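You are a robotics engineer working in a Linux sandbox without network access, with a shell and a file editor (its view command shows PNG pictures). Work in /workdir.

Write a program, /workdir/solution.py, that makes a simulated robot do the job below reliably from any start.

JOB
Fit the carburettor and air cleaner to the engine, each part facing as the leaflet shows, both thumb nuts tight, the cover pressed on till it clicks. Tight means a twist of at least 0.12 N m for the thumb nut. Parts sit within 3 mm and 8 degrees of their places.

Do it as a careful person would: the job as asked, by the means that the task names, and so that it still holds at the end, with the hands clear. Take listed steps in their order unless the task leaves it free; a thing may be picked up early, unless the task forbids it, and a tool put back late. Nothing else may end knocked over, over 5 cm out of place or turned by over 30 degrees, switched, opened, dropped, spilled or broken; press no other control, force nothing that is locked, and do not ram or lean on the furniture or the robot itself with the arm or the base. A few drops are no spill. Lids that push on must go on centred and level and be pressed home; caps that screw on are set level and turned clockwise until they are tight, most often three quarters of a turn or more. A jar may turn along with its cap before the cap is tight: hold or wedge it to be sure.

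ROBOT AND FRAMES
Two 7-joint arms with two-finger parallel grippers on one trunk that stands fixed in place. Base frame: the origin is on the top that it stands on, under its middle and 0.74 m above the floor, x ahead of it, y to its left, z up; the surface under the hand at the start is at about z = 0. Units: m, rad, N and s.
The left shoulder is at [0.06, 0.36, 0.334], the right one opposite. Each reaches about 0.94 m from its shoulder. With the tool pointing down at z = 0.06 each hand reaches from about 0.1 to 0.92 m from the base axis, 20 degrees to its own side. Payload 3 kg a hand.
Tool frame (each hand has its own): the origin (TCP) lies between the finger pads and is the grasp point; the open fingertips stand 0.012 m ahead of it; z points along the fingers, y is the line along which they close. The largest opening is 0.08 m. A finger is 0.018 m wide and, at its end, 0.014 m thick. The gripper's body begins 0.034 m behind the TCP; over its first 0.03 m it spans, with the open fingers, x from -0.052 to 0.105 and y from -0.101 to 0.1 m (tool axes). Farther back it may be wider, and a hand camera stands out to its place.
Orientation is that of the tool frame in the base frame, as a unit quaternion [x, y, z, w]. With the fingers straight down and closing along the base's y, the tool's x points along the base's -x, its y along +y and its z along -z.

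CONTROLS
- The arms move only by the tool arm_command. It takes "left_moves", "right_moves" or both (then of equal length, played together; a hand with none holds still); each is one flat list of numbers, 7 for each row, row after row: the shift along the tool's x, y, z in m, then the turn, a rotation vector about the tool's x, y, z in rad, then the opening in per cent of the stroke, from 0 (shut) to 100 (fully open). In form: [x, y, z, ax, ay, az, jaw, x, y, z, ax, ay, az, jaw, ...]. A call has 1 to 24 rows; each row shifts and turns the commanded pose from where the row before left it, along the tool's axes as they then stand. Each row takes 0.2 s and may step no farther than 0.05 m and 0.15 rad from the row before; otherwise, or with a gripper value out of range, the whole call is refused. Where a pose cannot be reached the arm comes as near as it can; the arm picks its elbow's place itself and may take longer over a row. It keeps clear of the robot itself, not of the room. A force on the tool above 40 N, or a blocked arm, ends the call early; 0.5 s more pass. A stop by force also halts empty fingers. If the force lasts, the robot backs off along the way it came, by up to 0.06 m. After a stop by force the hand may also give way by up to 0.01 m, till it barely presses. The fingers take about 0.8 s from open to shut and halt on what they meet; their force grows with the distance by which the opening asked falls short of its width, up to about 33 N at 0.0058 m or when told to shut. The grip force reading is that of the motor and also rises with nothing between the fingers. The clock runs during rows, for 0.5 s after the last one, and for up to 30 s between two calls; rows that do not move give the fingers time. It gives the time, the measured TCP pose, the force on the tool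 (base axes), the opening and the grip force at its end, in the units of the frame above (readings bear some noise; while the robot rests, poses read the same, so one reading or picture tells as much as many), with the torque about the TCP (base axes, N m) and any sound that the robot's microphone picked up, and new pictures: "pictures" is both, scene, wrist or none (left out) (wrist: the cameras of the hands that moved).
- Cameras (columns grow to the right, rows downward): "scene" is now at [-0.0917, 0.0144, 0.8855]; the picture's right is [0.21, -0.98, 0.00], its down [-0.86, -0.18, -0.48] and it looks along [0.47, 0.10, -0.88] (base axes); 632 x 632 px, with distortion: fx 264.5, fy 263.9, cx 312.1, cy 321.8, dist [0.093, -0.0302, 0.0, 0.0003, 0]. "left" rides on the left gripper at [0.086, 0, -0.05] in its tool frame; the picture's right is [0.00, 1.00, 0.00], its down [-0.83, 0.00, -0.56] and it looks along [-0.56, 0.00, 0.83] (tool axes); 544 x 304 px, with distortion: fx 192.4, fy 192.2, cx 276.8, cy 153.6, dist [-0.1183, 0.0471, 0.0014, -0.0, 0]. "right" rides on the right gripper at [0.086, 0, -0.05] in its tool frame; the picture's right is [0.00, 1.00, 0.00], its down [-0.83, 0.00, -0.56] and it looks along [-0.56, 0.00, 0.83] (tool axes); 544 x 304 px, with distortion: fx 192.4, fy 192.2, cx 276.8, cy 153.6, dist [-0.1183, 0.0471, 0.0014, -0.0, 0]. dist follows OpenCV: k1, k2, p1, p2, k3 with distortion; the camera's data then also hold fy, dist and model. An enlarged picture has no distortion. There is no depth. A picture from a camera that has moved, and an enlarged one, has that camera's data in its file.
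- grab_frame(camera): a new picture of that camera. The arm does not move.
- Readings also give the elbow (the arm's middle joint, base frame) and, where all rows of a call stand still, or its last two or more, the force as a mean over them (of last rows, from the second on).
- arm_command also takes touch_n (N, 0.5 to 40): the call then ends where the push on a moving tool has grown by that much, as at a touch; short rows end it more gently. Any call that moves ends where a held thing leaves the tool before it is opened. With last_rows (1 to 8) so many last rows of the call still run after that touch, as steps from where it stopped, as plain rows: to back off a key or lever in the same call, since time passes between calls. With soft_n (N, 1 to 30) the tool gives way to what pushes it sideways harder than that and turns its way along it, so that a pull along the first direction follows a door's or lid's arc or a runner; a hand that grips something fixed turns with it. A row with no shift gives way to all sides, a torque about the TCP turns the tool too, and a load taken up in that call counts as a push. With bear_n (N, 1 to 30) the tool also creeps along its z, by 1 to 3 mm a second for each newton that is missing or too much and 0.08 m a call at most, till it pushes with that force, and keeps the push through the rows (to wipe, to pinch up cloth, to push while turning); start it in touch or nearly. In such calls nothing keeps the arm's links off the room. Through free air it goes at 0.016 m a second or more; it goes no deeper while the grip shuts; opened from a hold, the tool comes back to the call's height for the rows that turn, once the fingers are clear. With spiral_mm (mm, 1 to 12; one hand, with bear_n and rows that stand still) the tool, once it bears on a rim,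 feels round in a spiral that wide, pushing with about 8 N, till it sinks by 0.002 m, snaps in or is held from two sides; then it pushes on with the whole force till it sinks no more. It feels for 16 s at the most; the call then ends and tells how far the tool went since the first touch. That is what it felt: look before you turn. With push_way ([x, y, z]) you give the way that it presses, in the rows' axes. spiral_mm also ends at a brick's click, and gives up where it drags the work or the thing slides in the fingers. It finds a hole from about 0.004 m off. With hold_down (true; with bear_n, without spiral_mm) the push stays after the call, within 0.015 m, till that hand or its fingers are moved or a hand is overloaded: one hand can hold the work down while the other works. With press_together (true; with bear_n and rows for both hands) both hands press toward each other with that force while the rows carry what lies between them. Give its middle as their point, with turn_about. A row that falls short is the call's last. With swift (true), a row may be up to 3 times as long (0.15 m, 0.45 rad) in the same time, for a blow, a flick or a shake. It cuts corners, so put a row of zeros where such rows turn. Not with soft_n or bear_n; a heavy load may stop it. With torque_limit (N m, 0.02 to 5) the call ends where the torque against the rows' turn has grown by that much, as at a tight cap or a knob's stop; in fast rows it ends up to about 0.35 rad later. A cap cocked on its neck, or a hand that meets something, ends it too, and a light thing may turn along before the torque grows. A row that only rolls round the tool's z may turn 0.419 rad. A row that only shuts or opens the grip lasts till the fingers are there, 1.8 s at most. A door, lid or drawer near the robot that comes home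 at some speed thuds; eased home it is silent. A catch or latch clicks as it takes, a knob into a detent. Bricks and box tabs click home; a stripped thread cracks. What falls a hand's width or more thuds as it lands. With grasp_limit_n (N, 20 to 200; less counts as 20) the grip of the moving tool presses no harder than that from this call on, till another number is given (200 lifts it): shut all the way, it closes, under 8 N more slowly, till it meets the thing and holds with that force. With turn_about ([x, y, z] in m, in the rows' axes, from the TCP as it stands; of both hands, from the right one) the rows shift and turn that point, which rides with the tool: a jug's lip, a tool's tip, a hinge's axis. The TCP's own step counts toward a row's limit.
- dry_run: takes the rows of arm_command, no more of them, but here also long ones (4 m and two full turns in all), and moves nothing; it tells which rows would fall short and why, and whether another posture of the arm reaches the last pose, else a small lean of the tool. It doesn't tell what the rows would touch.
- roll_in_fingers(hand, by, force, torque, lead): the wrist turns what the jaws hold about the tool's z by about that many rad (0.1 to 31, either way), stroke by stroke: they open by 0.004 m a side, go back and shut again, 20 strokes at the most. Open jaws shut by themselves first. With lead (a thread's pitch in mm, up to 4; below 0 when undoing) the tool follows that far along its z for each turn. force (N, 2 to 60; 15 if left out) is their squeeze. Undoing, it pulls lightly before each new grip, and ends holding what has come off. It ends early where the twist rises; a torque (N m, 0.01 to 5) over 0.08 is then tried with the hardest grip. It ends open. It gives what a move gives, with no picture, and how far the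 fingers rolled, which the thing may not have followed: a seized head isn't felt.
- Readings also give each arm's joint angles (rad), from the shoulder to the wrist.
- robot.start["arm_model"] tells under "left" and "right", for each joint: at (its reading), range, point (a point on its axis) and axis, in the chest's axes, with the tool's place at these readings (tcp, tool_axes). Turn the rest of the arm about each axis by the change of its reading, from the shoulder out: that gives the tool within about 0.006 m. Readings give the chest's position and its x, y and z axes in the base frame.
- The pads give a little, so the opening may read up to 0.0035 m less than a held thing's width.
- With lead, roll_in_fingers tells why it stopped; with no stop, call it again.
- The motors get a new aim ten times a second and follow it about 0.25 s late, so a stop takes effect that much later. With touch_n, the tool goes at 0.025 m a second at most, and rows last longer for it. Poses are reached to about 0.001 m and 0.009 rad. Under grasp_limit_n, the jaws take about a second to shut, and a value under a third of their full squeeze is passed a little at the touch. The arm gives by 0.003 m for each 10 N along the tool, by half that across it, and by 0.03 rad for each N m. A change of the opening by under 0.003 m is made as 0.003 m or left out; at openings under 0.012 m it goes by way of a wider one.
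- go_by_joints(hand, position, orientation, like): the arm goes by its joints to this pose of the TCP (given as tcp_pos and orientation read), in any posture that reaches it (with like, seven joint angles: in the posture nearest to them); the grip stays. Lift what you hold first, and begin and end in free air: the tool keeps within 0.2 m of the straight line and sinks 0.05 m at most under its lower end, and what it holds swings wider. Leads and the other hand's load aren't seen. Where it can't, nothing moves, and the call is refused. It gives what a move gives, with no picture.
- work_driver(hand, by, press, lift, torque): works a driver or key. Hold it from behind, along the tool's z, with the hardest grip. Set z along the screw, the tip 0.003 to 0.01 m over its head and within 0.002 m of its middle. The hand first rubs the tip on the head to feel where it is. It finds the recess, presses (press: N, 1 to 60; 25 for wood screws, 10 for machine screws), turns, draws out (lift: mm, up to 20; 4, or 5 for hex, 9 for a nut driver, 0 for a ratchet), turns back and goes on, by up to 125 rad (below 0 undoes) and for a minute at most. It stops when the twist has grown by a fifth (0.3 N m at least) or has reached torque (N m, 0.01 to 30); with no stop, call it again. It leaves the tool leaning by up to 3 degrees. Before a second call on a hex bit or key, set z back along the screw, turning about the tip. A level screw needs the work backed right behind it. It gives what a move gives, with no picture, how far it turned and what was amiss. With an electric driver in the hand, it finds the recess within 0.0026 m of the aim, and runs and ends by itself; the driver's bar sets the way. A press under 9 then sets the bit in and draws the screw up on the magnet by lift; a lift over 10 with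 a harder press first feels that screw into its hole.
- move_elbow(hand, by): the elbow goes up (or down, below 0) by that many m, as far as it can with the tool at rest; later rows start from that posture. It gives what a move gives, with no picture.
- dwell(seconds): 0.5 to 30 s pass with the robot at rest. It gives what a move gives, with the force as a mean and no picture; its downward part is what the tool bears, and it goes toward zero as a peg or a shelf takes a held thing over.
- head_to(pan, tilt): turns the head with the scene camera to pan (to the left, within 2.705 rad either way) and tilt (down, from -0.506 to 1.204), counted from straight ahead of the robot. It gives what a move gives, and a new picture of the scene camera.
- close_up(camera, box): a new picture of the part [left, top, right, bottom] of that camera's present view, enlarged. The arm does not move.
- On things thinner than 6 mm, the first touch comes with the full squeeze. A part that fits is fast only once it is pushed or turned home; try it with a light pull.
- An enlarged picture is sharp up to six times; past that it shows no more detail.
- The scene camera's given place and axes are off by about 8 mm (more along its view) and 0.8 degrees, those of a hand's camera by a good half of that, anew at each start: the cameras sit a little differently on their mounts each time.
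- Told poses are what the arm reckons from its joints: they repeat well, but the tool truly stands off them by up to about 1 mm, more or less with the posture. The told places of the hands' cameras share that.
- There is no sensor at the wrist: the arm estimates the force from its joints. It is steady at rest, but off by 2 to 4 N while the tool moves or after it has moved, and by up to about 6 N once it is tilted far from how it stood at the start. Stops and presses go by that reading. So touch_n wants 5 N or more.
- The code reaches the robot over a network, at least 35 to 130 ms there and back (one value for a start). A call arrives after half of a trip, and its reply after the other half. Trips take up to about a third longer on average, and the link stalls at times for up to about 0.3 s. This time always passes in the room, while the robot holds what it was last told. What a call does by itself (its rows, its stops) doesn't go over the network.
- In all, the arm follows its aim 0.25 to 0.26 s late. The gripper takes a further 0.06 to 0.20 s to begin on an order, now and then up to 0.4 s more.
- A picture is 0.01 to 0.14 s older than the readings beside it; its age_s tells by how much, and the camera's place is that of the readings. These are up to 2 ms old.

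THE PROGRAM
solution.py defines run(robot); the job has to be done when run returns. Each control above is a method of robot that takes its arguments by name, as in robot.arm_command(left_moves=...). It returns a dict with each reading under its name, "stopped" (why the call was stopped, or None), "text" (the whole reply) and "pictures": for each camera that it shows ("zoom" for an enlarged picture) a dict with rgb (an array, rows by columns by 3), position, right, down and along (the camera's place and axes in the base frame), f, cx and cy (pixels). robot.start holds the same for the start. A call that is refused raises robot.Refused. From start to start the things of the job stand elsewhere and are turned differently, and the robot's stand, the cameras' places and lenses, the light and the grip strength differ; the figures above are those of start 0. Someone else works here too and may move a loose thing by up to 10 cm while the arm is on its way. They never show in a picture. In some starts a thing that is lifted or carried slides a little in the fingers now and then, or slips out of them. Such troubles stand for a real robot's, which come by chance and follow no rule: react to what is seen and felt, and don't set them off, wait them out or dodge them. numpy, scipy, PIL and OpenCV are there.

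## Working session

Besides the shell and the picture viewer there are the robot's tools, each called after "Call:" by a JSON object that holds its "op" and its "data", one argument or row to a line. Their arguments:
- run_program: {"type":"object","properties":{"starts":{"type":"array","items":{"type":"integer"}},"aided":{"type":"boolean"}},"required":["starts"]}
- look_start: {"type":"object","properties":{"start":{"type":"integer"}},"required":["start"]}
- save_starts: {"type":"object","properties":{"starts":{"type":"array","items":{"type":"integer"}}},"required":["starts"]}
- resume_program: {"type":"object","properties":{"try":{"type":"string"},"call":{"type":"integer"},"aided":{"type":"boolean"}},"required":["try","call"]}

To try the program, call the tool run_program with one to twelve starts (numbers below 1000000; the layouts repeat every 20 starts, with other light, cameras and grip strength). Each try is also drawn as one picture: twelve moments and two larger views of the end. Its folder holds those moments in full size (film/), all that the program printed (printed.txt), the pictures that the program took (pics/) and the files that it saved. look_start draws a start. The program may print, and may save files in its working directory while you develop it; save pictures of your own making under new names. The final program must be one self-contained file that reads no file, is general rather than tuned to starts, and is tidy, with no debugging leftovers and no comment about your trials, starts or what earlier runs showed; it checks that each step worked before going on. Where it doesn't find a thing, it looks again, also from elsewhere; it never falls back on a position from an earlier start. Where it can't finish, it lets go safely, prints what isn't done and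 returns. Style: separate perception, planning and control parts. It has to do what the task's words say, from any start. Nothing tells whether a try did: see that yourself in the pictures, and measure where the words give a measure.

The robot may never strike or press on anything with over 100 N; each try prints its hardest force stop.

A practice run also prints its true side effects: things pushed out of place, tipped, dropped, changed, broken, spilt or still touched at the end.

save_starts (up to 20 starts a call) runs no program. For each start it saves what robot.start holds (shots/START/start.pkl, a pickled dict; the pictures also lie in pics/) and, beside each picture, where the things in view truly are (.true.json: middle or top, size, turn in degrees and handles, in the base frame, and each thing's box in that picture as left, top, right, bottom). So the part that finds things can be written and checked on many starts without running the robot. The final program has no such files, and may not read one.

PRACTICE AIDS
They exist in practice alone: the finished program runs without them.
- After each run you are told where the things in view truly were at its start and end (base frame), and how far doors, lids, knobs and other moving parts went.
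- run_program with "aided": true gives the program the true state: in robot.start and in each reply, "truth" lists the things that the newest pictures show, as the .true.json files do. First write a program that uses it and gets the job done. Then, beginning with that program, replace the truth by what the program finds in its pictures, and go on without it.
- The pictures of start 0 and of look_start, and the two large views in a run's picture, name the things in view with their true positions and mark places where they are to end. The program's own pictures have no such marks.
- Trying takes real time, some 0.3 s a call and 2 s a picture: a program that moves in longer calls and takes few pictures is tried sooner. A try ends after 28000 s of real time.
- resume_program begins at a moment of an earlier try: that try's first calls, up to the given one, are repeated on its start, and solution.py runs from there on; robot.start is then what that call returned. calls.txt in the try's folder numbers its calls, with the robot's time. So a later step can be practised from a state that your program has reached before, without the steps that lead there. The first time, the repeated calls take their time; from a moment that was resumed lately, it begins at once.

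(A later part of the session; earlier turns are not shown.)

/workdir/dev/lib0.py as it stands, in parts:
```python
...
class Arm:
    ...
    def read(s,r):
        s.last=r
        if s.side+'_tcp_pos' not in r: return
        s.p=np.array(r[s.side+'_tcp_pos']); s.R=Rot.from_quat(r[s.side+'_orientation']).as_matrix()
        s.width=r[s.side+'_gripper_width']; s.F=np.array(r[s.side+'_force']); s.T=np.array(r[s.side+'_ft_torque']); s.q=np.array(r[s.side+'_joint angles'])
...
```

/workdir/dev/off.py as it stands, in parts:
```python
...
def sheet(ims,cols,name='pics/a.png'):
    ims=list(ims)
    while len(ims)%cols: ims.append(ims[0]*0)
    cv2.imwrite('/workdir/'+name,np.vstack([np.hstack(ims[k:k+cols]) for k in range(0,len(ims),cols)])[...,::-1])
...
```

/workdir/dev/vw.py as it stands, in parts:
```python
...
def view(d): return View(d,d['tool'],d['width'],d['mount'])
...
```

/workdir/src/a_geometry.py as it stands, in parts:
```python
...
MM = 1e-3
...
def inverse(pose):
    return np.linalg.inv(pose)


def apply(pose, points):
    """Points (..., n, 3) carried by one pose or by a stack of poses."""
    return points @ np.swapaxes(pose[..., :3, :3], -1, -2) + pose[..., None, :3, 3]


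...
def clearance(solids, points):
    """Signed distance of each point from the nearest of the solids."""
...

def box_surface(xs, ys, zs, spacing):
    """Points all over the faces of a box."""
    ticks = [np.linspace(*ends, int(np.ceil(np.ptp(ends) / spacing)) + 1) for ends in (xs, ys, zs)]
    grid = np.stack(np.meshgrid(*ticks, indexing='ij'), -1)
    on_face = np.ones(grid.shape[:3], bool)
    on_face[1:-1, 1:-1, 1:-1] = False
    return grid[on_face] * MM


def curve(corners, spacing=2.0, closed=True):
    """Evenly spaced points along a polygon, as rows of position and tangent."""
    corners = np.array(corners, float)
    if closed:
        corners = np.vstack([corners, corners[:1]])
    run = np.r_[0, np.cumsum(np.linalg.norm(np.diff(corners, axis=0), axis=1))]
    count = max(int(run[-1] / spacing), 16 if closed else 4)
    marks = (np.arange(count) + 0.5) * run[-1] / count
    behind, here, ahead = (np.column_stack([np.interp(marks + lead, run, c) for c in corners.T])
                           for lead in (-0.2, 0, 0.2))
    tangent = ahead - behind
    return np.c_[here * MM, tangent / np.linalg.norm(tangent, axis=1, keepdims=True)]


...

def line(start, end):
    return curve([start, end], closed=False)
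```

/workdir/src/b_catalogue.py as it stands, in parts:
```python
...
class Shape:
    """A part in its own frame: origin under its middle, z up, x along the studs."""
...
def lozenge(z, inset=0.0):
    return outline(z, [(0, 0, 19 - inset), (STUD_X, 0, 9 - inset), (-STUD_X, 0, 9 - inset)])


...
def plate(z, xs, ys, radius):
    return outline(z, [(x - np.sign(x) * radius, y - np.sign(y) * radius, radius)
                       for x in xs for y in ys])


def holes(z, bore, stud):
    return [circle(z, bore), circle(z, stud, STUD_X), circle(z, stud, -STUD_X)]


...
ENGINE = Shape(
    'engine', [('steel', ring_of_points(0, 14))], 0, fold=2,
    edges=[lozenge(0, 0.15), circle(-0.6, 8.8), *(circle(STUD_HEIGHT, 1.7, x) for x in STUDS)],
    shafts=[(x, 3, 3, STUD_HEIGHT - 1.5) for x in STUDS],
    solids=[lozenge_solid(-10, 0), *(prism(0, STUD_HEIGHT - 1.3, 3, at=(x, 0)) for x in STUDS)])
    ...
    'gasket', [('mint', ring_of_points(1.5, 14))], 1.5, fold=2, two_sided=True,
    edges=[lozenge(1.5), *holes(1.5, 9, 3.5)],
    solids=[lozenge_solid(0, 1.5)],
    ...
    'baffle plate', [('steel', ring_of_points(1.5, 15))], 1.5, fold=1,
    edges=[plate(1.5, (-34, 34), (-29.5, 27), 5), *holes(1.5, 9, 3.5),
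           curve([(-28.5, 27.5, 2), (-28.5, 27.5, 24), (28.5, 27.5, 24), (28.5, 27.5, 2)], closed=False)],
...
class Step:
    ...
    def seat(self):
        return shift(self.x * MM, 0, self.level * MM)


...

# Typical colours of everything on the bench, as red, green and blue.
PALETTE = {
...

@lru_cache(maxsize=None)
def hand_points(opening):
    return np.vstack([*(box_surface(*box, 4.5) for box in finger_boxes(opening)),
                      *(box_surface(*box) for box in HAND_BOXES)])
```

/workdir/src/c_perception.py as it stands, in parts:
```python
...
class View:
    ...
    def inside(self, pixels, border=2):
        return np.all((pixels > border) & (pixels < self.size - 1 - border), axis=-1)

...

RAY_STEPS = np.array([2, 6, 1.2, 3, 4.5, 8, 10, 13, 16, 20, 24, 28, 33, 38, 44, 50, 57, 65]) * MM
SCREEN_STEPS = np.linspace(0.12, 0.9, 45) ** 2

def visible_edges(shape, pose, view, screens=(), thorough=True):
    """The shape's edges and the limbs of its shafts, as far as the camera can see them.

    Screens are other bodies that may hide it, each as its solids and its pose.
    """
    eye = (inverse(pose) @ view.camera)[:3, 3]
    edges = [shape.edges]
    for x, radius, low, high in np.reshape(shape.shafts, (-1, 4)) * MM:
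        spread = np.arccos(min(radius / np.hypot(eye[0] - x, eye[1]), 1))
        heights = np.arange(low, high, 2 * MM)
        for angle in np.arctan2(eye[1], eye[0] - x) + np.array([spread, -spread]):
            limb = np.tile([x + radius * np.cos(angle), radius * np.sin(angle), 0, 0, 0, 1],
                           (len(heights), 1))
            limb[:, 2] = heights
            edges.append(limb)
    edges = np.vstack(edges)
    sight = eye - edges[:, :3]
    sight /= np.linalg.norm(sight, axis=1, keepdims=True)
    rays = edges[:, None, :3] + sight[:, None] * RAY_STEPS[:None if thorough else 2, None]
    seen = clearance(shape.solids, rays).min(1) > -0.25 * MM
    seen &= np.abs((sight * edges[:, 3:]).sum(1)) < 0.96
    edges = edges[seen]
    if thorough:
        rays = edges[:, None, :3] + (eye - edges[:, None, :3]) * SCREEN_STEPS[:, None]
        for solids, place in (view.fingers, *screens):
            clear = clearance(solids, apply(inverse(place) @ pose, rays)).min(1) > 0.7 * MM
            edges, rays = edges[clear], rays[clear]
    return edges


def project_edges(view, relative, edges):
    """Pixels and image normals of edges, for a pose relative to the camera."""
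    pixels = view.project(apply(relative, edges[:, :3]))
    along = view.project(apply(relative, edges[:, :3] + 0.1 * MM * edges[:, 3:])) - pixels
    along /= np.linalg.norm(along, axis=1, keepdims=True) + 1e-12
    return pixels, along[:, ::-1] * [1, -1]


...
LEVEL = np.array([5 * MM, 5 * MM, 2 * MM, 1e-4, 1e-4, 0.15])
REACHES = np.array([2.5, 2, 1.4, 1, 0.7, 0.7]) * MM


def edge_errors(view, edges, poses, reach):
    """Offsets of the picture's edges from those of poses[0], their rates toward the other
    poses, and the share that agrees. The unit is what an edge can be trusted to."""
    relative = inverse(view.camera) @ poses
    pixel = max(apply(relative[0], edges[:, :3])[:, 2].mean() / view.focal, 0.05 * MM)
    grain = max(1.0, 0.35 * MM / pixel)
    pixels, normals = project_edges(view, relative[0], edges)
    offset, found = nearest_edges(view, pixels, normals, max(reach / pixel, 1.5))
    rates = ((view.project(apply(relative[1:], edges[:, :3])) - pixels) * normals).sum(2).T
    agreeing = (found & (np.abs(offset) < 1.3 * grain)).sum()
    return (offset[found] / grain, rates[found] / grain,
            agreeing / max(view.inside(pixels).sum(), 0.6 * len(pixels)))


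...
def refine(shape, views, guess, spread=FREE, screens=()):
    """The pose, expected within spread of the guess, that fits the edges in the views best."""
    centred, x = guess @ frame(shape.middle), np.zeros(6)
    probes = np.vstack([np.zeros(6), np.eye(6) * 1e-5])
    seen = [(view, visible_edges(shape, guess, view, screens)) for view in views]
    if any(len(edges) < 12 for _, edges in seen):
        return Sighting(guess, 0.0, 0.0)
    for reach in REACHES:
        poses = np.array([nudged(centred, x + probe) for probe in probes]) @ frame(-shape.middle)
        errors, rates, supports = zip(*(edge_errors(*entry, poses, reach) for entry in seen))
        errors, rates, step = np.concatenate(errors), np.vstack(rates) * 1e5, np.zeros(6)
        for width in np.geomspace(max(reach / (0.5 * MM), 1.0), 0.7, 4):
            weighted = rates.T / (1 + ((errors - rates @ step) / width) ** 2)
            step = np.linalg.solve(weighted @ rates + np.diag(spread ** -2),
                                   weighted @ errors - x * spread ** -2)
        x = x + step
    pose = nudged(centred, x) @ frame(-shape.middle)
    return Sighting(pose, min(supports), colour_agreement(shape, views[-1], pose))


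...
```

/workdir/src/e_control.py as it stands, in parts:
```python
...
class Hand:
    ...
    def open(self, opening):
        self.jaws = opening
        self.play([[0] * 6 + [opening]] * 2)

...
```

```bash
cd /workdir && cat dev/harness.py dev/build.sh dev/x1.py dev/lg.sh dev/vw.py dev/off.py dev/t4.py
```

```text
# ---------------- development harness (not part of the final program) ----------------
import pickle, time, traceback, os, sys
np.set_printoptions(precision=1, suppress=True, linewidth=220)
START = int(os.getcwd().rsplit('start', 1)[-1]) if 'start' in os.getcwd() else -1
VIEWS, STATE = [], {'t': 0.0, 'truth': None, 'job': None}
NAMES = {'gasket': 'intake gasket', 'carburettor': 'new carburettor', 'filter element': 'pleated element', 'engine': 'short engine'}
def log(*a):
    with open('log.txt', 'a') as f: print('%6.1f' % STATE['t'], *a, file=f)
def extra(r):
    skip = ('time_s', 'left_', 'right_', 'chest', 'head', 'left joints', 'right joints', 'truth')
    return ' | '.join(l for l in r['text'].split('\n') if l and not l.startswith(skip))[:400]
class Spy:
    def __init__(s, robot): s.r, s.start, s.Refused, s.n = robot, robot.start, robot.Refused, 0
    def __getattr__(s, name):
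        def call(**k):
            s.n += 1
            try: r = getattr(s.r, name)(**k)
            except s.Refused as e:
                log('#%d' % s.n, name, 'REFUSED', e); raise
            STATE['t'] = r.get('time_s', STATE['t'])
            if name == 'close_up': STATE['truth'] = r.get('truth'); return r
            if name == 'dry_run':
                if 'every row is in reach' not in r['text']: log('#%d' % s.n, 'DRY', r['text'][:500].replace('\n', ' | '))
                return r
            side = k.get('hand') or ('left' if 'left_moves' in k else 'right')
            o = {a: b for a, b in k.items() if a not in ('left_moves', 'right_moves', 'hand', 'position', 'orientation', 'like')}
            log('#%d' % s.n, side[0], name[:3], len(k.get(side + '_moves', [])) // 7, o or '', 'p', np.array(r[side + '_tcp_pos']) * 1000, 'F', np.array(r[side + '_force']),
                'w %.1f g %.0f' % (r[side + '_gripper_width'] * 1000, r[side + '_grip_force']), 'q', np.array(r[side + '_joint angles']), extra(r))
            return r
        return call
_look = Hand.look
def look(self, *a, **k):
    v = _look(self, *a, **k); v.index = len(VIEWS); v.truth = STATE['truth']
    VIEWS.append(dict(jpg=cv2.imencode('.png', v.rgb, [cv2.IMWRITE_PNG_COMPRESSION, 1])[1], f=v.focal, cx=v.centre[0], cy=v.centre[1], tool=self.pose, width=self.opening, mount=self.mount,
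                      side=self.side, tag=sys._getframe(1).f_code.co_name, truth=v.truth, t=STATE['t'], fits=[]))
    return v
Hand.look = look
DEPTH = [0]
def spy_fit(fn):
    def call(shape, views, *a, **k):
        DEPTH[0] += 1
        try: s = fn(shape, views, *a, **k)
        finally: DEPTH[0] -= 1
        if DEPTH[0] == 0:
            v = views[-1] if isinstance(views, list) else views
            c = apply(s.pose, shape.middle[None])[0]; msg = ''
            ts = [t for t in v.truth or [] if t['name'] == NAMES.get(shape.name, shape.name)]
            if ts:
                t = min(ts, key=lambda t: np.linalg.norm(c - t['centre'])); tc = np.array(t['centre'])
                if shape is ENGINE: tc += (0, -0.005, 0.008)
                if shape is BAFFLE: tc[2] -= 0.0112
                if shape is CARBURETTOR: tc -= s.pose[:3, :3] @ np.array([-0.002, -0.0075, 0])
                msg = 'ERR %s true tilt %s yaw %s' % ((c - tc) * 1000, t['tilt'], t['yaw'])
            log('   v%d' % v.index, sys._getframe(1).f_code.co_name, fn.__name__, shape.name, 'sup %.2f col %.2f' % (s.support, s.colour), c * 1000, 'tilt %.1f yaw %.1f' % (tilt(s.pose) / DEG, heading(s.pose) / DEG), msg)
            screens = k.get('screens', next((x for x in a if isinstance(x, list) and x and isinstance(x[0], tuple)), ()))
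            VIEWS[v.index]['fits'].append((shape.name, s.pose, s.support, s.colour, screens))
        return s
    return call
match, identify, track, settle, refine = map(spy_fit, (match, identify, track, settle, refine))
_solve_mount = solve_mount
def solve_mount(views, flanges):
    r = _solve_mount(views, flanges); log('MOUNT', step_between(CAMERA_MOUNT, r[0]) * 1000, 'flange', r[1][:3, 3] * 1000, 'yaw %.2f' % (heading(r[1]) / DEG), 'misfit', r[2] * 1000)
    return r
_approach = Job.approach
def approach(self, part, fetch):
    log('PLAN', part.shape.name, fetch.side, 'angle', fetch.grip.angle, 'relpitch %.0f tilt %.0f cost %.2f' % (180 - tilt(fetch.hold) / DEG, 180 - tilt(part.pose @ fetch.hold) / DEG, fetch.cost), fetch.joints)
    return _approach(self, part, fetch)
Job.approach = approach
_fit = Job.fit
def fit(self, step):
    log('=====', step.shape.name, 'cpu %.1f' % time.process_time(), 'real %.0f' % (time.time() - T0))
    try: return _fit(self, step)
    finally: pickle.dump(VIEWS, open('views.pkl', 'wb'))
Job.fit = fit
_print = print
def print(*a, **k):
    if 'file' not in k: log('PRINT', *a)
    _print(*a, **k)
T0 = time.time()
_run = run
def run(robot):
    try: _run(Spy(robot))
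    except Exception:
        log(traceback.format_exc()); _print(traceback.format_exc()[-300:])
    log('END cpu %.1f' % time.process_time(), 'real %.0f' % (time.time() - T0))
    pickle.dump(VIEWS, open('views.pkl', 'wb'))
#!/bin/bash
# build.sh final | build.sh [extra files]
cd /workdir
if [ "$1" = final ]; then cat src/[a-f]_*.py > solution.py; else cat src/[a-f]_*.py dev/harness.py "$@" > solution.py; fi
python3 -c "import ast;ast.parse(open('/workdir/solution.py').read())" && wc -l solution.py
# no nuts; extra views of leaflet, cover and base
LEAFLET[:] = [s for s in LEAFLET if s.shape is not NUT]
_search = Job.search
def search(self, parts):
    _search(self, parts)
    if len(parts) > 1:
        hand = self.hand; y = self.scene.bench[1, 3]
        if self.go(hand, shift(0.48, y, 0.33) @ pointing_down(0, 0)): hand.look(np.array([0.64, y, 0.13]), 0.24)
        for part in self.scene.parts:
            if part.shape in (COVER, BASE) and part.pose is not None and START % 20 in (1, 6):
                hand = self.take_turn('right')
                for yaw in (-40, 40, 100):
                    if self.go(hand, self.planner.viewpoint('right', part.middle, 0.26, yaw * DEG, -0.1, 42 * DEG)):
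                        track(part.shape, hand.look(outline_points(part.shape, part.pose), 0.01), part.pose, 0.01)
Job.search = search
#!/bin/bash
# lg.sh RUN_START [from] [to]  compact log between sim times
sed 's/ q \[[^]]*\]//; s/  */ /g; s/stopped in row/STOP row/; s/the force on the tool changed by as much as was asked.*/touch/; s/true tilt.*//' /workdir/runs/$1/log.txt | awk -v a=${2:-0} -v b=${3:-9999} '($1+0>=a && $1+0<=b) || $1+0==0' | cut -c1-${W:-200}
# vw.py RUN cols idx... : views with their fitted models
exec(open('/workdir/dev/off.py').read())
BY={s.name:s for s in SH.values()}
def load(run):
    V=pickle.load(open(f'/workdir/runs/{run}/views.pkl','rb'))
    for d in V: d['rgb']=cv2.imdecode(d['jpg'],1)
    return V
def view(d): return View(d,d['tool'],d['width'],d['mount'])
def panel(d,t,size=400,plain=False):
    v=view(d)
    if d['fits'] and not plain:
        name,pose,sup,col,scr=d['fits'][-1]; im,_=overlay(v,BY[name],pose,2,scr); t+=' %s %.2f %.2f'%(name,sup,col)
    else: im=cv2.resize(v.rgb,None,fx=2,fy=2,interpolation=cv2.INTER_CUBIC)
    s=size/max(im.shape[:2]); im=cv2.resize(im,None,fx=s,fy=s,interpolation=cv2.INTER_AREA)
    out=np.zeros((size,size,3),np.uint8); out[:im.shape[0],:im.shape[1]]=im[:size,:size]
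    return label(out,t+' '+d['tag'])
if __name__=='__main__':
    cols=int(sys.argv[1]); ims=[]
    for a in sys.argv[2:]:
        if '_' in a: V=load(a); run=a.split('start')[1]
        else: ims.append(panel(V[int(a.rstrip('p'))],f'{run}/{a}',min(1600//cols,800),a.endswith('p')))
    sheet(ims,cols)
import pickle,sys,time,glob
exec(''.join(open(f'/workdir/src/{n}.py').read() for n in('a_geometry','b_catalogue','c_perception','d_planning')))
np.set_printoptions(precision=2,suppress=True,linewidth=170)
SH={'intake gasket':GASKET,'insulator block':INSULATOR,'baffle plate':BAFFLE,'new carburettor':CARBURETTOR,'filter base':BASE,'thumb nut':NUT,'pleated element':ELEMENT,'pre-filter sleeve':SLEEVE,'filter cover':COVER,'short engine':ENGINE}
def mk(z,mount=None): return View(z,frame(z['p'],z['R']),z['width'],CAMERA_MOUNT if mount is None else mount)
def overlay(view,shape,pose,up=2,screens=()):
    im=cv2.resize(view.rgb,None,fx=up,fy=up,interpolation=cv2.INTER_CUBIC)
    e=visible_edges(shape,pose,view,screens); px,n=project_edges(view,inverse(view.camera)@pose,e)
    pixel=view.pixel_size(pose[:3,3]); off,f=nearest_edges(view,px,n,max(0.7e-3/pixel,1.5)); g=max(1,.35e-3/pixel)
    for p,o,k in zip(px,off,f): cv2.circle(im,tuple(np.round(((p+.5)*up-.5)*16).astype(int)),20,(0,255,255) if k and abs(o)<1.3*g else (255,0,255),-1,cv2.LINE_AA,4)
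    return im,(px+.5)*up
def crop(im,px,size=300,pad=0.12):
    lo,hi=px.min(0),px.max(0); c=(lo+hi)/2; h=max(hi-lo)*(.5+pad); s=size/2/h
    return cv2.warpAffine(im,np.array([[s,0,size/2-s*c[0]],[0,s,size/2-s*c[1]]]),(size,size),flags=cv2.INTER_AREA)
def sheet(ims,cols,name='pics/a.png'):
    ims=list(ims)
    while len(ims)%cols: ims.append(ims[0]*0)
    cv2.imwrite('/workdir/'+name,np.vstack([np.hstack(ims[k:k+cols]) for k in range(0,len(ims),cols)])[...,::-1])
def label(im,t):
    im=im.copy(); cv2.putText(im,t,(3,13),0,0.45,(0,0,0),3); cv2.putText(im,t,(3,13),0,0.45,(255,255,255),1); return im
exec(open('/workdir/dev/off.py').read())
L=pickle.load(open('dev/layouts.pkl','rb'))
def scene_of(n):
    T=L[n]; y0=[t for t in T if t['name']=='filter base'][0]['centre'][1]+.195; y0=round(y0*20)/20
    sc=Scene(); sc.engine=sc.bench=shift(.375,y0,.098)@turn(z=-np.pi/2)
    for name,sh in SH.items():
        ts=[t for t in T if t['name']==name]
        for part,t in zip([p for p in sc.parts if p.shape is sh],ts):
            c=np.array(t['centre'])
            if sh is BAFFLE: c[2]=.02
            lean=turn(y=-t['tilt']*DEG) if c[0]<.4 else turn(y=t['tilt']*DEG)
            if sh in(COVER,ELEMENT) and abs(c[1]-y0)>.37 and .25<c[0]<.5: lean=turn(x=t['tilt']*DEG)
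            part.pose=frame(c)@lean@turn(z=t['yaw']*DEG)@frame(-sh.middle)
    return sc
if __name__=='__main__':
  for n in map(int,sys.argv[1:]):
    sc=scene_of(n); pl=Planner(pickle.load(open(f'shots/{n}/start.pkl','rb')),sc); print('layout',n)
    for step,part in zip(LEAFLET,sc.parts):
        if part.pose is None: print('  missing',step.shape.name); part.pose=sc.seat(step); part.step=step; continue
        t0=time.time(); seat=sc.seat(step)
        r=next(pl.transfers(part,[seat@t for t in twins(step.shape)],(step.guided-step.level)*MM,step.guide),None)
        if r:
            f,d=r; g=part.pose@f.hold
            print('  %-17s %.1fs %-5s ang %3d relpitch %3.0f tilt %2.0f cost %.2f+%.2f drop %2.0f back %3.0f'%(step.shape.name,time.time()-t0,f.side,f.grip.angle,180-tilt(f.hold)/DEG,180-tilt(g)/DEG,f.cost,d.cost,d.drop*1000,np.linalg.norm((d.gate-d.goal@f.hold)[:2,3])*1000),f.joints.round(1))
        else: print('  %-17s %.1fs NONE'%(step.shape.name,time.time()-t0))
        part.pose=seat; part.step=step
```

```bash
cd /workdir && cp -r src src_v1 && python3 - <<'EOF'
import re
def sub(path, old, new, count=1):
    s=open(path).read()
    assert old in s, (path, old)
    open(path,'w').write(s.replace(old,new) if count==0 else s.replace(old,new,count))
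A,B,C='src/a_geometry.py','src/b_catalogue.py','src/c_perception.py'
sub(A,'''def box_surface(''','''def runs_into(solids, starts, ways, margin, rounds):
    """Whether rays come within the margin of the solids, found by stepping as far as there is room."""
    met, run = np.zeros(len(starts), bool), np.full(len(starts), 1 * MM)
    for _ in range(rounds):
        room = clearance(solids, starts + ways * run[:, None]) - margin
        met |= room < 0
        run += np.maximum(room, 1 * MM)
    return met


def box_surface(''')
sub(A,'''    """Evenly spaced points along a polygon, as rows of position and tangent."""''',
'''    """Evenly spaced points along a polygon, as rows of position, tangent and sheet thickness."""''')
sub(A,'''    return np.c_[here * MM, tangent / np.linalg.norm(tangent, axis=1, keepdims=True)]''',
'''    return np.c_[here * MM, tangent / np.linalg.norm(tangent, axis=1, keepdims=True), np.zeros(count)]''')
sub(A,'''def line(start, end):
    return curve([start, end], closed=False)
''','''def sheet(rim, holes, thickness):
    """The top edges of a thin sheet, each running with the material on its left."""
    edges = np.vstack([rim, np.vstack(holes) * [1, 1, 1, -1, -1, -1, 1]])
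    edges[:, 6] = thickness * MM
    return edges
''')
sub(B,'edges=[lozenge(1.5), *holes(1.5, 9, 3.5)],','edges=[sheet(lozenge(1.5), holes(1.5, 9, 3.5), 1.5)],')
sub(B,'edges=[plate(1.5, (-34, 34), (-29.5, 27), 5), *holes(1.5, 9, 3.5),','edges=[sheet(plate(1.5, (-34, 34), (-29.5, 27), 5), holes(1.5, 9, 3.5), 1.5),')
sub(B,'''# Typical colours of everything''','''
@lru_cache(maxsize=None)
def assembly(steps):
    """The engine's flange and studs with the parts of these steps on them, as one shape."""
    edges, solids, shafts, colours = [ENGINE.edges], list(ENGINE.solids), list(ENGINE.shafts), ENGINE.colours
    for step in steps:
        x, _, z = offset = step.seat[:3, 3]
        edges.append(step.shape.edges + np.r_[offset, np.zeros(4)])
        solids += [np.add(solid, [z, z, 0, 0, 0, x, 0, 0, 0]) for solid in step.shape.solids]
        shafts += [np.add(shaft, [step.x, 0, step.level, step.level]) for shaft in step.shape.shafts]
        colours = [(colour, points + offset) for colour, points in step.shape.colours]
    return Shape('engine', colours, 0, edges, solids, shafts, fold=2)


# Typical colours of everything''')
s=open(C).read()
i,j=s.index('RAY_STEPS = '),s.index('def project_edges')
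s=s[:i]+'''def visible_edges(shape, pose, view, screens=(), thorough=True):
    """The shape's edges and the limbs of its shafts, as far as the camera can see them.

    Screens are other bodies that may hide it, each as its solids and its pose.
    """
    eye = (inverse(pose) @ view.camera)[:3, 3]
    edges = [shape.edges]
    for x, radius, low, high in np.reshape(shape.shafts, (-1, 4)) * MM:
        spread = np.arccos(min(radius / np.hypot(eye[0] - x, eye[1]), 1))
        for angle in np.arctan2(eye[1], eye[0] - x) + np.array([spread, -spread]):
            edges += [(x + radius * np.cos(angle), radius * np.sin(angle), z, 0, 0, 1, 0)
                      for z in np.arange(low, high, 2 * MM)]
    edges = np.vstack(edges)
    sight = eye - edges[:, :3]
    sight /= np.linalg.norm(sight, axis=1, keepdims=True)
    seen = ~runs_into(shape.solids, edges[:, :3], sight, -0.25 * MM, 20 if thorough else 3)
    seen &= np.abs((sight * edges[:, 3:6]).sum(1)) < 0.96
    edges, sight = edges[seen], sight[seen]
    # Where the side of a sheet shows, its outline is the lower edge.
    edges[:, 2] -= edges[:, 6] * (edges[:, 4] * sight[:, 0] > edges[:, 3] * sight[:, 1])
    for solids, place in (view.fingers, *screens) if thorough else ():
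        relative = inverse(place) @ pose
        clear = ~runs_into(solids, apply(relative, edges[:, :3]), sight @ relative[:3, :3].T, 0.4 * MM, 14)
        edges, sight = edges[clear], sight[clear]
    return edges


'''+s[j:]
s=s.replace('0.1 * MM * edges[:, 3:]))','0.1 * MM * edges[:, 3:6]))')
s=s.replace('''    agreeing = (found & (np.abs(offset) < 1.3 * grain)).sum()
    return (offset[found] / grain, rates[found] / grain,
            agreeing / max(view.inside(pixels).sum(), 0.6 * len(pixels)))''','''    agreeing = (found & (np.abs(offset) < 1.3 * grain)).sum()
    return (offset[found] / grain, rates[found] / grain,
            agreeing / max(view.inside(pixels).sum(), 0.6 * len(pixels)))''')
s=s.replace('''        errors, rates, step = np.concatenate(errors), np.vstack(rates) * 1e5, np.zeros(6)
''','''        errors, rates, step = np.concatenate(errors), np.vstack(rates) * 1e5, np.zeros(6)
        worth = min(1.0, VIEW_WORTH * len(views) / max(len(errors), 1))
''')
s=s.replace('weighted = rates.T / (1 +','weighted = worth * rates.T / (1 +')
s=s.replace('''REACHES = np.array([2.5, 2, 1.4, 1, 0.7, 0.7]) * MM
''','''REACHES = np.array([2.5, 2, 1.4, 1, 0.7, 0.7]) * MM
VIEW_WORTH = 40             # the edges in a view err together, so they count as this many at most
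''')
open(C,'w').write(s)
EOF
sed -i 's/^def sheet(ims,cols/def tile(ims,cols/' dev/off.py; sed -i 's/    sheet(ims,cols)/    tile(ims,cols)/' dev/vw.py
cat dev/t5.py; W=230 dev/lg.sh 016_start6 60 200 | grep -v "seek\|^ *[0-9.]* #.* go_\|dry" | head -90
```

```text
import sys; sys.argv=sys.argv[:1]
exec(open('/workdir/dev/vw.py').read().split("if __name__")[0])
D=[]
for run,y0 in (('016_start6',.05),('016_start19',-.15)):
    V=load(run); mounts={}
    for d in V: mounts[d['side']]=d['mount']
    for k,d in enumerate(V):
        d['mount']=mounts[d['side']]
        for name,pose,sup,col,scr in d['fits'][-1:]:
            if sup<.85: continue
            sh=BY[name]; true=None
            if sh is ENGINE: true=shift(.375,y0,.098)@turn(z=-np.pi/2)
            if sh is GASKET and pose[2,3]<.03: true=shift(.29 if pose[0,3]<.33 else .37,y0+.175,.019)@turn(z=-np.pi/2)
            if sh is BAFFLE and pose[2,3]<.03: true=shift(.300,y0+.365,.019)@turn(z=-np.pi/2)
            if sh is SLEEVE: true=shift(.288,y0-.19,.01)
            if true is not None: D.append((run[9:],k,d,sh,true,scr))
for run,k,d,sh,true,scr in D:
    out=''
    for g in (0,1,2.2):
        v=view(d)
        if g: v.tone=cv2.GaussianBlur((v.rgb.astype(np.float32)/140)**g/g,(0,0),.9)
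        s=refine(sh,[v],true,FREE,scr); s=refine(sh,[v],s.pose,FREE,scr)
        c=apply(true,sh.edges[:,:3]).mean(0); e=apply(s.pose,sh.edges[:,:3]).mean(0)-c; los=c-v.camera[:3,3]; dist=np.linalg.norm(los); los/=dist
        out+=' | %5.2f %4.2f s%.2f'%(e@los*1000,np.linalg.norm(e-los*(e@los))*1000,s.support)
    print(run,k,d['tag'][:7],sh.name[:7],'d%3.0f px%.2f'%(dist*1000,v.pixel_size(c)*1000),out)
 72.8 v47 search track filter base sup 0.91 col 0.97 [ 437.6 -145.3 15.2] tilt 0.0 yaw 90.2 ERR [ 0.6 -0.3 -1.8] 
 76.7 v48 search track filter base sup 0.87 col 0.91 [ 436.6 -144.2 15. ] tilt 0.0 yaw 88.7 ERR [-0.4 0.8 -2. ] 
 79.1 v49 search track filter base sup 0.86 col 0.97 [ 436.5 -144.4 15.6] tilt 0.0 yaw 89.8 ERR [-0.5 0.6 -1.4] 
 79.1 ===== gasket cpu 4.9 real 119
 79.1 PLAN gasket right angle 0 relpitch 0 tilt 0 cost 1.50 [ 1.2 0.3 -0.1 1.8 0. 1.1 -0.4]
 84.2 #79 r arm 5 p [291.8 224. 103.9] F [-2.5 -2.2 0.8] w 54.0 g 0 
 84.2 v50 pick track gasket sup 1.00 col 0.96 [290. 225.6 19.3] tilt 0.0 yaw 90.3 ERR [ 0. 0.6 -0.7] 
 85.5 #81 r arm 3 p [289.7 226.4 51.3] F [-0.9 -0.2 0.3] w 54.0 g 0 
 85.5 v51 pick track gasket sup 0.98 col 0.96 [290.1 225.8 19.4] tilt 0.0 yaw 90.3 ERR [ 0.1 0.8 -0.6] 
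 85.5 v51 pick refine gasket sup 0.97 col 0.96 [290. 225.2 20. ] tilt 0.6 yaw 90.3 ERR [ 0. 0.2 -0. ] 
 85.5 v51 pick settle gasket sup 0.97 col 0.96 [290. 225.4 19.7] tilt 0.0 yaw 90.2 ERR [ 0. 0.4 -0.3] 
 86.5 #83 r arm 1 p [290.2 225.6 46.8] F [-1. 0. 1.5] w 54.0 g 0 
 88.1 #84 r arm 5 {'touch_n': 7.0} p [290.3 225.1 26.4] F [ 0.4 -1.8 1.4] w 54.0 g 0 
 90.0 #85 r arm 2 {'grasp_limit_n': 20.0} p [290.5 224.9 26.9] F [ 0.4 -2.5 1.5] w 36.8 g 19 
 91.3 #86 r arm 4 p [291.6 223.1 105.1] F [ 2.1 -1.5 -0.6] w 36.8 g 19 
 93.0 #87 r arm 5 p [290.4 223.4 299.9] F [-0.3 -1.5 0.7] w 36.8 g 18 
 94.7 v52 sight_held match gasket sup 0.97 col 0.80 [375.2 51.2 231.6] tilt 0.2 yaw 89.8 ERR [-0.8 -0.8 0.6] 
 94.7 v53 sight_guide match engine sup 0.97 col 0.74 [374.8 49.8 97.9] tilt 0.0 yaw -89.9 ERR [-0.2 -0.2 -0.1] 
 96.5 #91 r arm 4 p [374.7 50.3 186.1] F [-0.4 -2.9 3.2] w 36.8 g 19 
 96.5 v54 sight_held match gasket sup 0.98 col 0.75 [374.7 50.1 180. ] tilt 0.1 yaw 90.3 ERR [-0.3 0.1 -0. ] 
 97.4 #93 r arm 1 p [374.9 50.2 181.7] F [-0.2 -1.8 2. ] w 36.8 g 18 
 101.0 #94 r arm 15 {'touch_n': 7.0} p [374.9 50. 110.4] F [-1.3 0.5 4.6] w 36.8 g 19 
 102.2 #95 r arm 2 p [373.8 50.1 108.1] F [-0.1 0.7 0.9] w 46.0 g 0 
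 104.0 #96 r arm 6 p [374. 50.3 212.5] F [-1. -1. 1.] w 46.0 g 0 
 104.8 #97 r arm 1 p [374.4 52. 237.5] F [-3.5 -2.4 -0.5] w 46.0 g 0 
 104.8 v55 check_seated match gasket sup 1.00 col 0.72 [375. 50.1 98.7] tilt 0.7 yaw -89.7 ERR [ 0. 0.1 -0.3] 
 104.8 ===== insulator block cpu 5.4 real 163
 104.8 PLAN insulator block right angle 0 relpitch 0 tilt 0 cost 1.43 [ 1.2 0.1 0.1 2. -0. 1. -1.7]
 104.8 PLAN insulator block right angle -27 relpitch 0 tilt 0 cost 1.51 [ 1.3 0.1 0. 2. -0. 1. -1.2]
 104.8 PLAN insulator block right angle 0 relpitch 12 tilt 12 cost 1.77 [ 1.1 0.1 0.2 2. 0.2 1.1 -1.9]
 104.8 PLAN insulator block right angle 0 relpitch 12 tilt 12 cost 1.86 [ 1.3 0.1 -0. 2. 0.2 1.1 1.2]
 104.8 PLAN insulator block right angle -27 relpitch 12 tilt 12 cost 1.86 [ 1.1 0.1 0.2 2.1 0.2 0.9 -1.4]
 109.8 #105 r arm 6 p [184.4 191.9 92.7] F [-1. -0.7 1.7] w 54.0 g 0 
 109.8 v56 pick track insulator block sup 0.92 col 0.84 [167.4 203.6 7.5] tilt 0.0 yaw -3.9 ERR [-0.6 0.6 -0.5] 
 111.2 #107 r arm 3 p [173.4 200.2 41. ] F [-0.2 -0.8 2.8] w 54.0 g 0 
 111.2 v57 pick track insulator block sup 0.95 col 0.36 [167.7 203.6 8.5] tilt 0.0 yaw -4.1 ERR [-0.3 0.6 0.5] 
 111.2 v57 pick refine insulator block sup 0.89 col 0.34 [168.3 203.1 8.9] tilt 0.7 yaw -4.3 ERR [0.3 0.1 0.9] 
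 111.2 v57 pick settle insulator block sup 0.89 col 0.34 [168.3 203.1 8.9] tilt 0.7 yaw -4.3 ERR [0.3 0.1 0.9] 
 112.2 #109 r arm 1 p [173.1 199.9 37.1] F [-0.4 0. 3.6] w 54.0 g 0 
 113.6 #110 r arm 4 {'touch_n': 7.0} p [169.2 202.5 17.4] F [-0.9 -0.2 0.9] w 54.0 g 0 
 115.5 #111 r arm 2 {'grasp_limit_n': 200} p [169.4 202.3 17.3] F [-0.9 -1. 1.2] w 37.6 g 32 
 117.0 #112 r arm 4 p [184.2 192.1 92.8] F [-0.9 -0.5 1.2] w 37.6 g 32 
 118.8 #113 r arm 6 p [184.3 191.6 299.9] F [0.4 0.6 2.2] w 37.6 g 32 
 121.2 v58 sight_held match insulator block sup 0.97 col 0.55 [375.3 50.1 237.1] tilt 0.1 yaw -89.7 ERR [0.3 0.1 0.1] 
 121.2 v59 sight_guide match engine sup 0.90 col 0.01 [375.3 50.8 97. ] tilt 0.0 yaw -89.7 ERR [ 0.3 0.8 -1. ] 
 123.0 #117 r arm 4 p [374.3 48.8 196. ] F [-0.2 0.1 1.2] w 37.6 g 32 
 123.0 v60 sight_held match insulator block sup 0.96 col 0.47 [375.4 50.6 187. ] tilt 0.1 yaw -89.6 ERR [0.4 0.6 1. ] 
 123.9 #119 r arm 1 p [374.3 48.7 190.7] F [-0.6 0.9 3.5] w 37.6 g 32 
 126.8 #120 r arm 11 {'touch_n': 7.0} p [374.4 49.2 138.2] F [-1.3 -0.9 1.4] w 37.6 g 32 
 128.0 #121 r arm 2 p [374.4 49.1 138.1] F [-1.3 -0.9 1.8] w 45.6 g 0 
 129.6 #122 r arm 5 p [374.1 49.4 222. ] F [-0.8 -1. 2.2] w 45.6 g 0 
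 130.4 #123 r arm 1 p [373.8 48.1 246.3] F [ 0.2 -1.5 1.2] w 45.6 g 0 
 130.4 v61 check_seated match insulator block sup 0.89 col 0.74 [375.1 50.1 106.7] tilt 1.7 yaw -91.5 ERR [ 0.1 0.1 -1.3] 
 130.4 ===== baffle plate cpu 6.2 real 219
 130.4 PLAN baffle plate left angle 90 relpitch 22 tilt 22 cost 1.62 [-0.2 -0.4 0.1 2.5 -0. 1.4 -0.2]
 138.4 #128 l arm 6 p [332.5 415.3 100.1] F [-1. 0.2 -0.4] w 80.0 g 0 
 138.4 v62 pick track baffle plate sup 0.92 col 0.93 [299.9 414.7 19.3] tilt 0.0 yaw -89.9 ERR [ 0.9 -0.3 -0.5] 
 139.8 #130 l arm 3 p [311.6 415.1 50.7] F [-1.1 0.8 1.1] w 80.0 g 0 
 139.8 v63 pick track baffle plate sup 0.88 col 0.56 [299.9 414.8 19.8] tilt 0.0 yaw -89.9 ERR [ 0.9 -0.2 -0. ] 
 139.8 v63 pick refine baffle plate sup 0.90 col 0.56 [299.9 414.7 19.6] tilt 0.7 yaw -89.9 ERR [ 0.9 -0.3 -0.2] 
 139.8 v63 pick settle baffle plate sup 0.89 col 0.56 [299.8 414.8 19.7] tilt 0.0 yaw -89.9 ERR [ 0.8 -0.2 -0.1] 
 140.8 #132 l arm 1 p [310.8 414.9 46.9] F [-1.5 0.7 1.1] w 80.0 g 0 
 142.4 #133 l arm 5 {'touch_n': 7.0} p [303.1 414.6 28.6] F [-0.9 0.3 0.6] w 80.0 g 0 
 144.0 #134 l arm 2 {'grasp_limit_n': 20.0} p [302.9 414.5 28.4] F [-1. 0.3 0.7] w 67.6 g 18 
 145.4 #135 l arm 4 p [332.4 414.9 100.4] F [-0.3 -0.5 -0.8] w 67.6 g 18 
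 147.4 #136 l arm 6 p [383.3 426.2 300. ] F [-1.5 1.5 0.1] w 67.6 g 17 
 149.6 v64 sight_held match baffle plate sup 0.91 col 0.39 [415. 50.3 228.6] tilt 0.5 yaw -90.2 ERR [ 1. 0.3 -0.2] 
 149.6 v65 sight_guide match engine sup 0.94 col 0.00 [375.3 49.9 98.5] tilt 0.0 yaw -90.0 ERR [ 0.3 -0.1 0.5] 
 151.5 #140 l arm 5 p [377.6 50.6 189.3] F [-0.6 0.3 -0.4] w 67.6 g 18 
 151.5 v66 sight_held match baffle plate sup 0.91 col 0.42 [374.9 50.3 180.9] tilt 0.4 yaw -89.9 ERR [0.9 0.3 0.1] 
 152.5 #142 l arm 1 p [377.9 50.4 185.6] F [-0.5 0.4 -0.3] w 67.6 g 18 
 155.3 #143 l arm 11 {'touch_n': 7.0} p [378.1 50.3 133. ] F [-1.9 0.4 0. ] w 67.6 g 18 
 156.5 #144 l arm 2 p [378.1 50.4 133.1] F [-2. 0.3 0. ] w 75.6 g 0 
 158.2 #145 l arm 5 p [377.8 49.7 216.2] F [-0.6 -0.7 -0.2] w 75.6 g 0 
 159.2 #146 l arm 2 p [418.6 51.3 238.2] F [-2.4 -0.5 -0.1] w 75.6 g 0 
 159.2 v67 check_seated match baffle plate sup 0.97 col 0.98 [375.6 50.3 116.6] tilt 0.5 yaw -90.0 ERR [ 1.6 0.3 -0.2] 
 159.2 ===== gasket cpu 6.8 real 276
 159.2 PLAN gasket left angle 0 relpitch 0 tilt 0 cost 1.10 [ 0.4 -0.6 0. 2.7 0. 1. -1.2]
 164.3 #150 l arm 5 p [371.8 223.7 103.6] F [-0.2 0.5 -1. ] w 53.6 g 0 
 164.3 v68 pick track gasket sup 1.00 col 0.95 [369.8 225.3 19.9] tilt 0.0 yaw 90.1 ERR [-0.2 0.3 -0.1] 
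 165.7 #152 l arm 3 p [369.7 225.2 51.5] F [-0.5 -0.1 0.7] w 53.6 g 0 
 165.7 v69 pick track gasket sup 0.99 col 0.97 [370.1 225.2 20. ] tilt 0.0 yaw 90.2 ERR [0.1 0.2 0. ] 
 165.7 v69 pick refine gasket sup 0.99 col 0.97 [370. 225.4 20.1] tilt 0.2 yaw 90.1 ERR [-0. 0.4 0.1] 
 165.7 v69 pick settle gasket sup 0.99 col 0.97 [370. 225.3 20.1] tilt 0.0 yaw 90.2 ERR [-0. 0.3 0.1] 
 166.6 #154 l arm 1 p [369.5 225.4 47.4] F [0.2 0.5 1.7] w 53.6 g 0 
 168.2 #155 l arm 5 {'touch_n': 7.0} p [370.1 225.3 27.3] F [ 0.6 -1. 0.5] w 53.6 g 0 
 170.1 #156 l arm 2 {'grasp_limit_n': 20.0} p [370.3 225.5 27.3] F [ 1.2 -1.5 0.3] w 36.8 g 19 
 171.6 #157 l arm 4 p [371.7 223.9 103.8] F [-0.5 -0.2 0.4] w 36.8 g 19 
 173.2 #158 l arm 5 p [371.9 224.1 300.5] F [-0.6 -0.4 0.7] w 36.8 g 19 
 175.5 v70 sight_held match gasket sup 0.97 col 0.82 [374.8 49.1 230.9] tilt 0.7 yaw 89.6 ERR [-0.2 0.1 0.9] 
```

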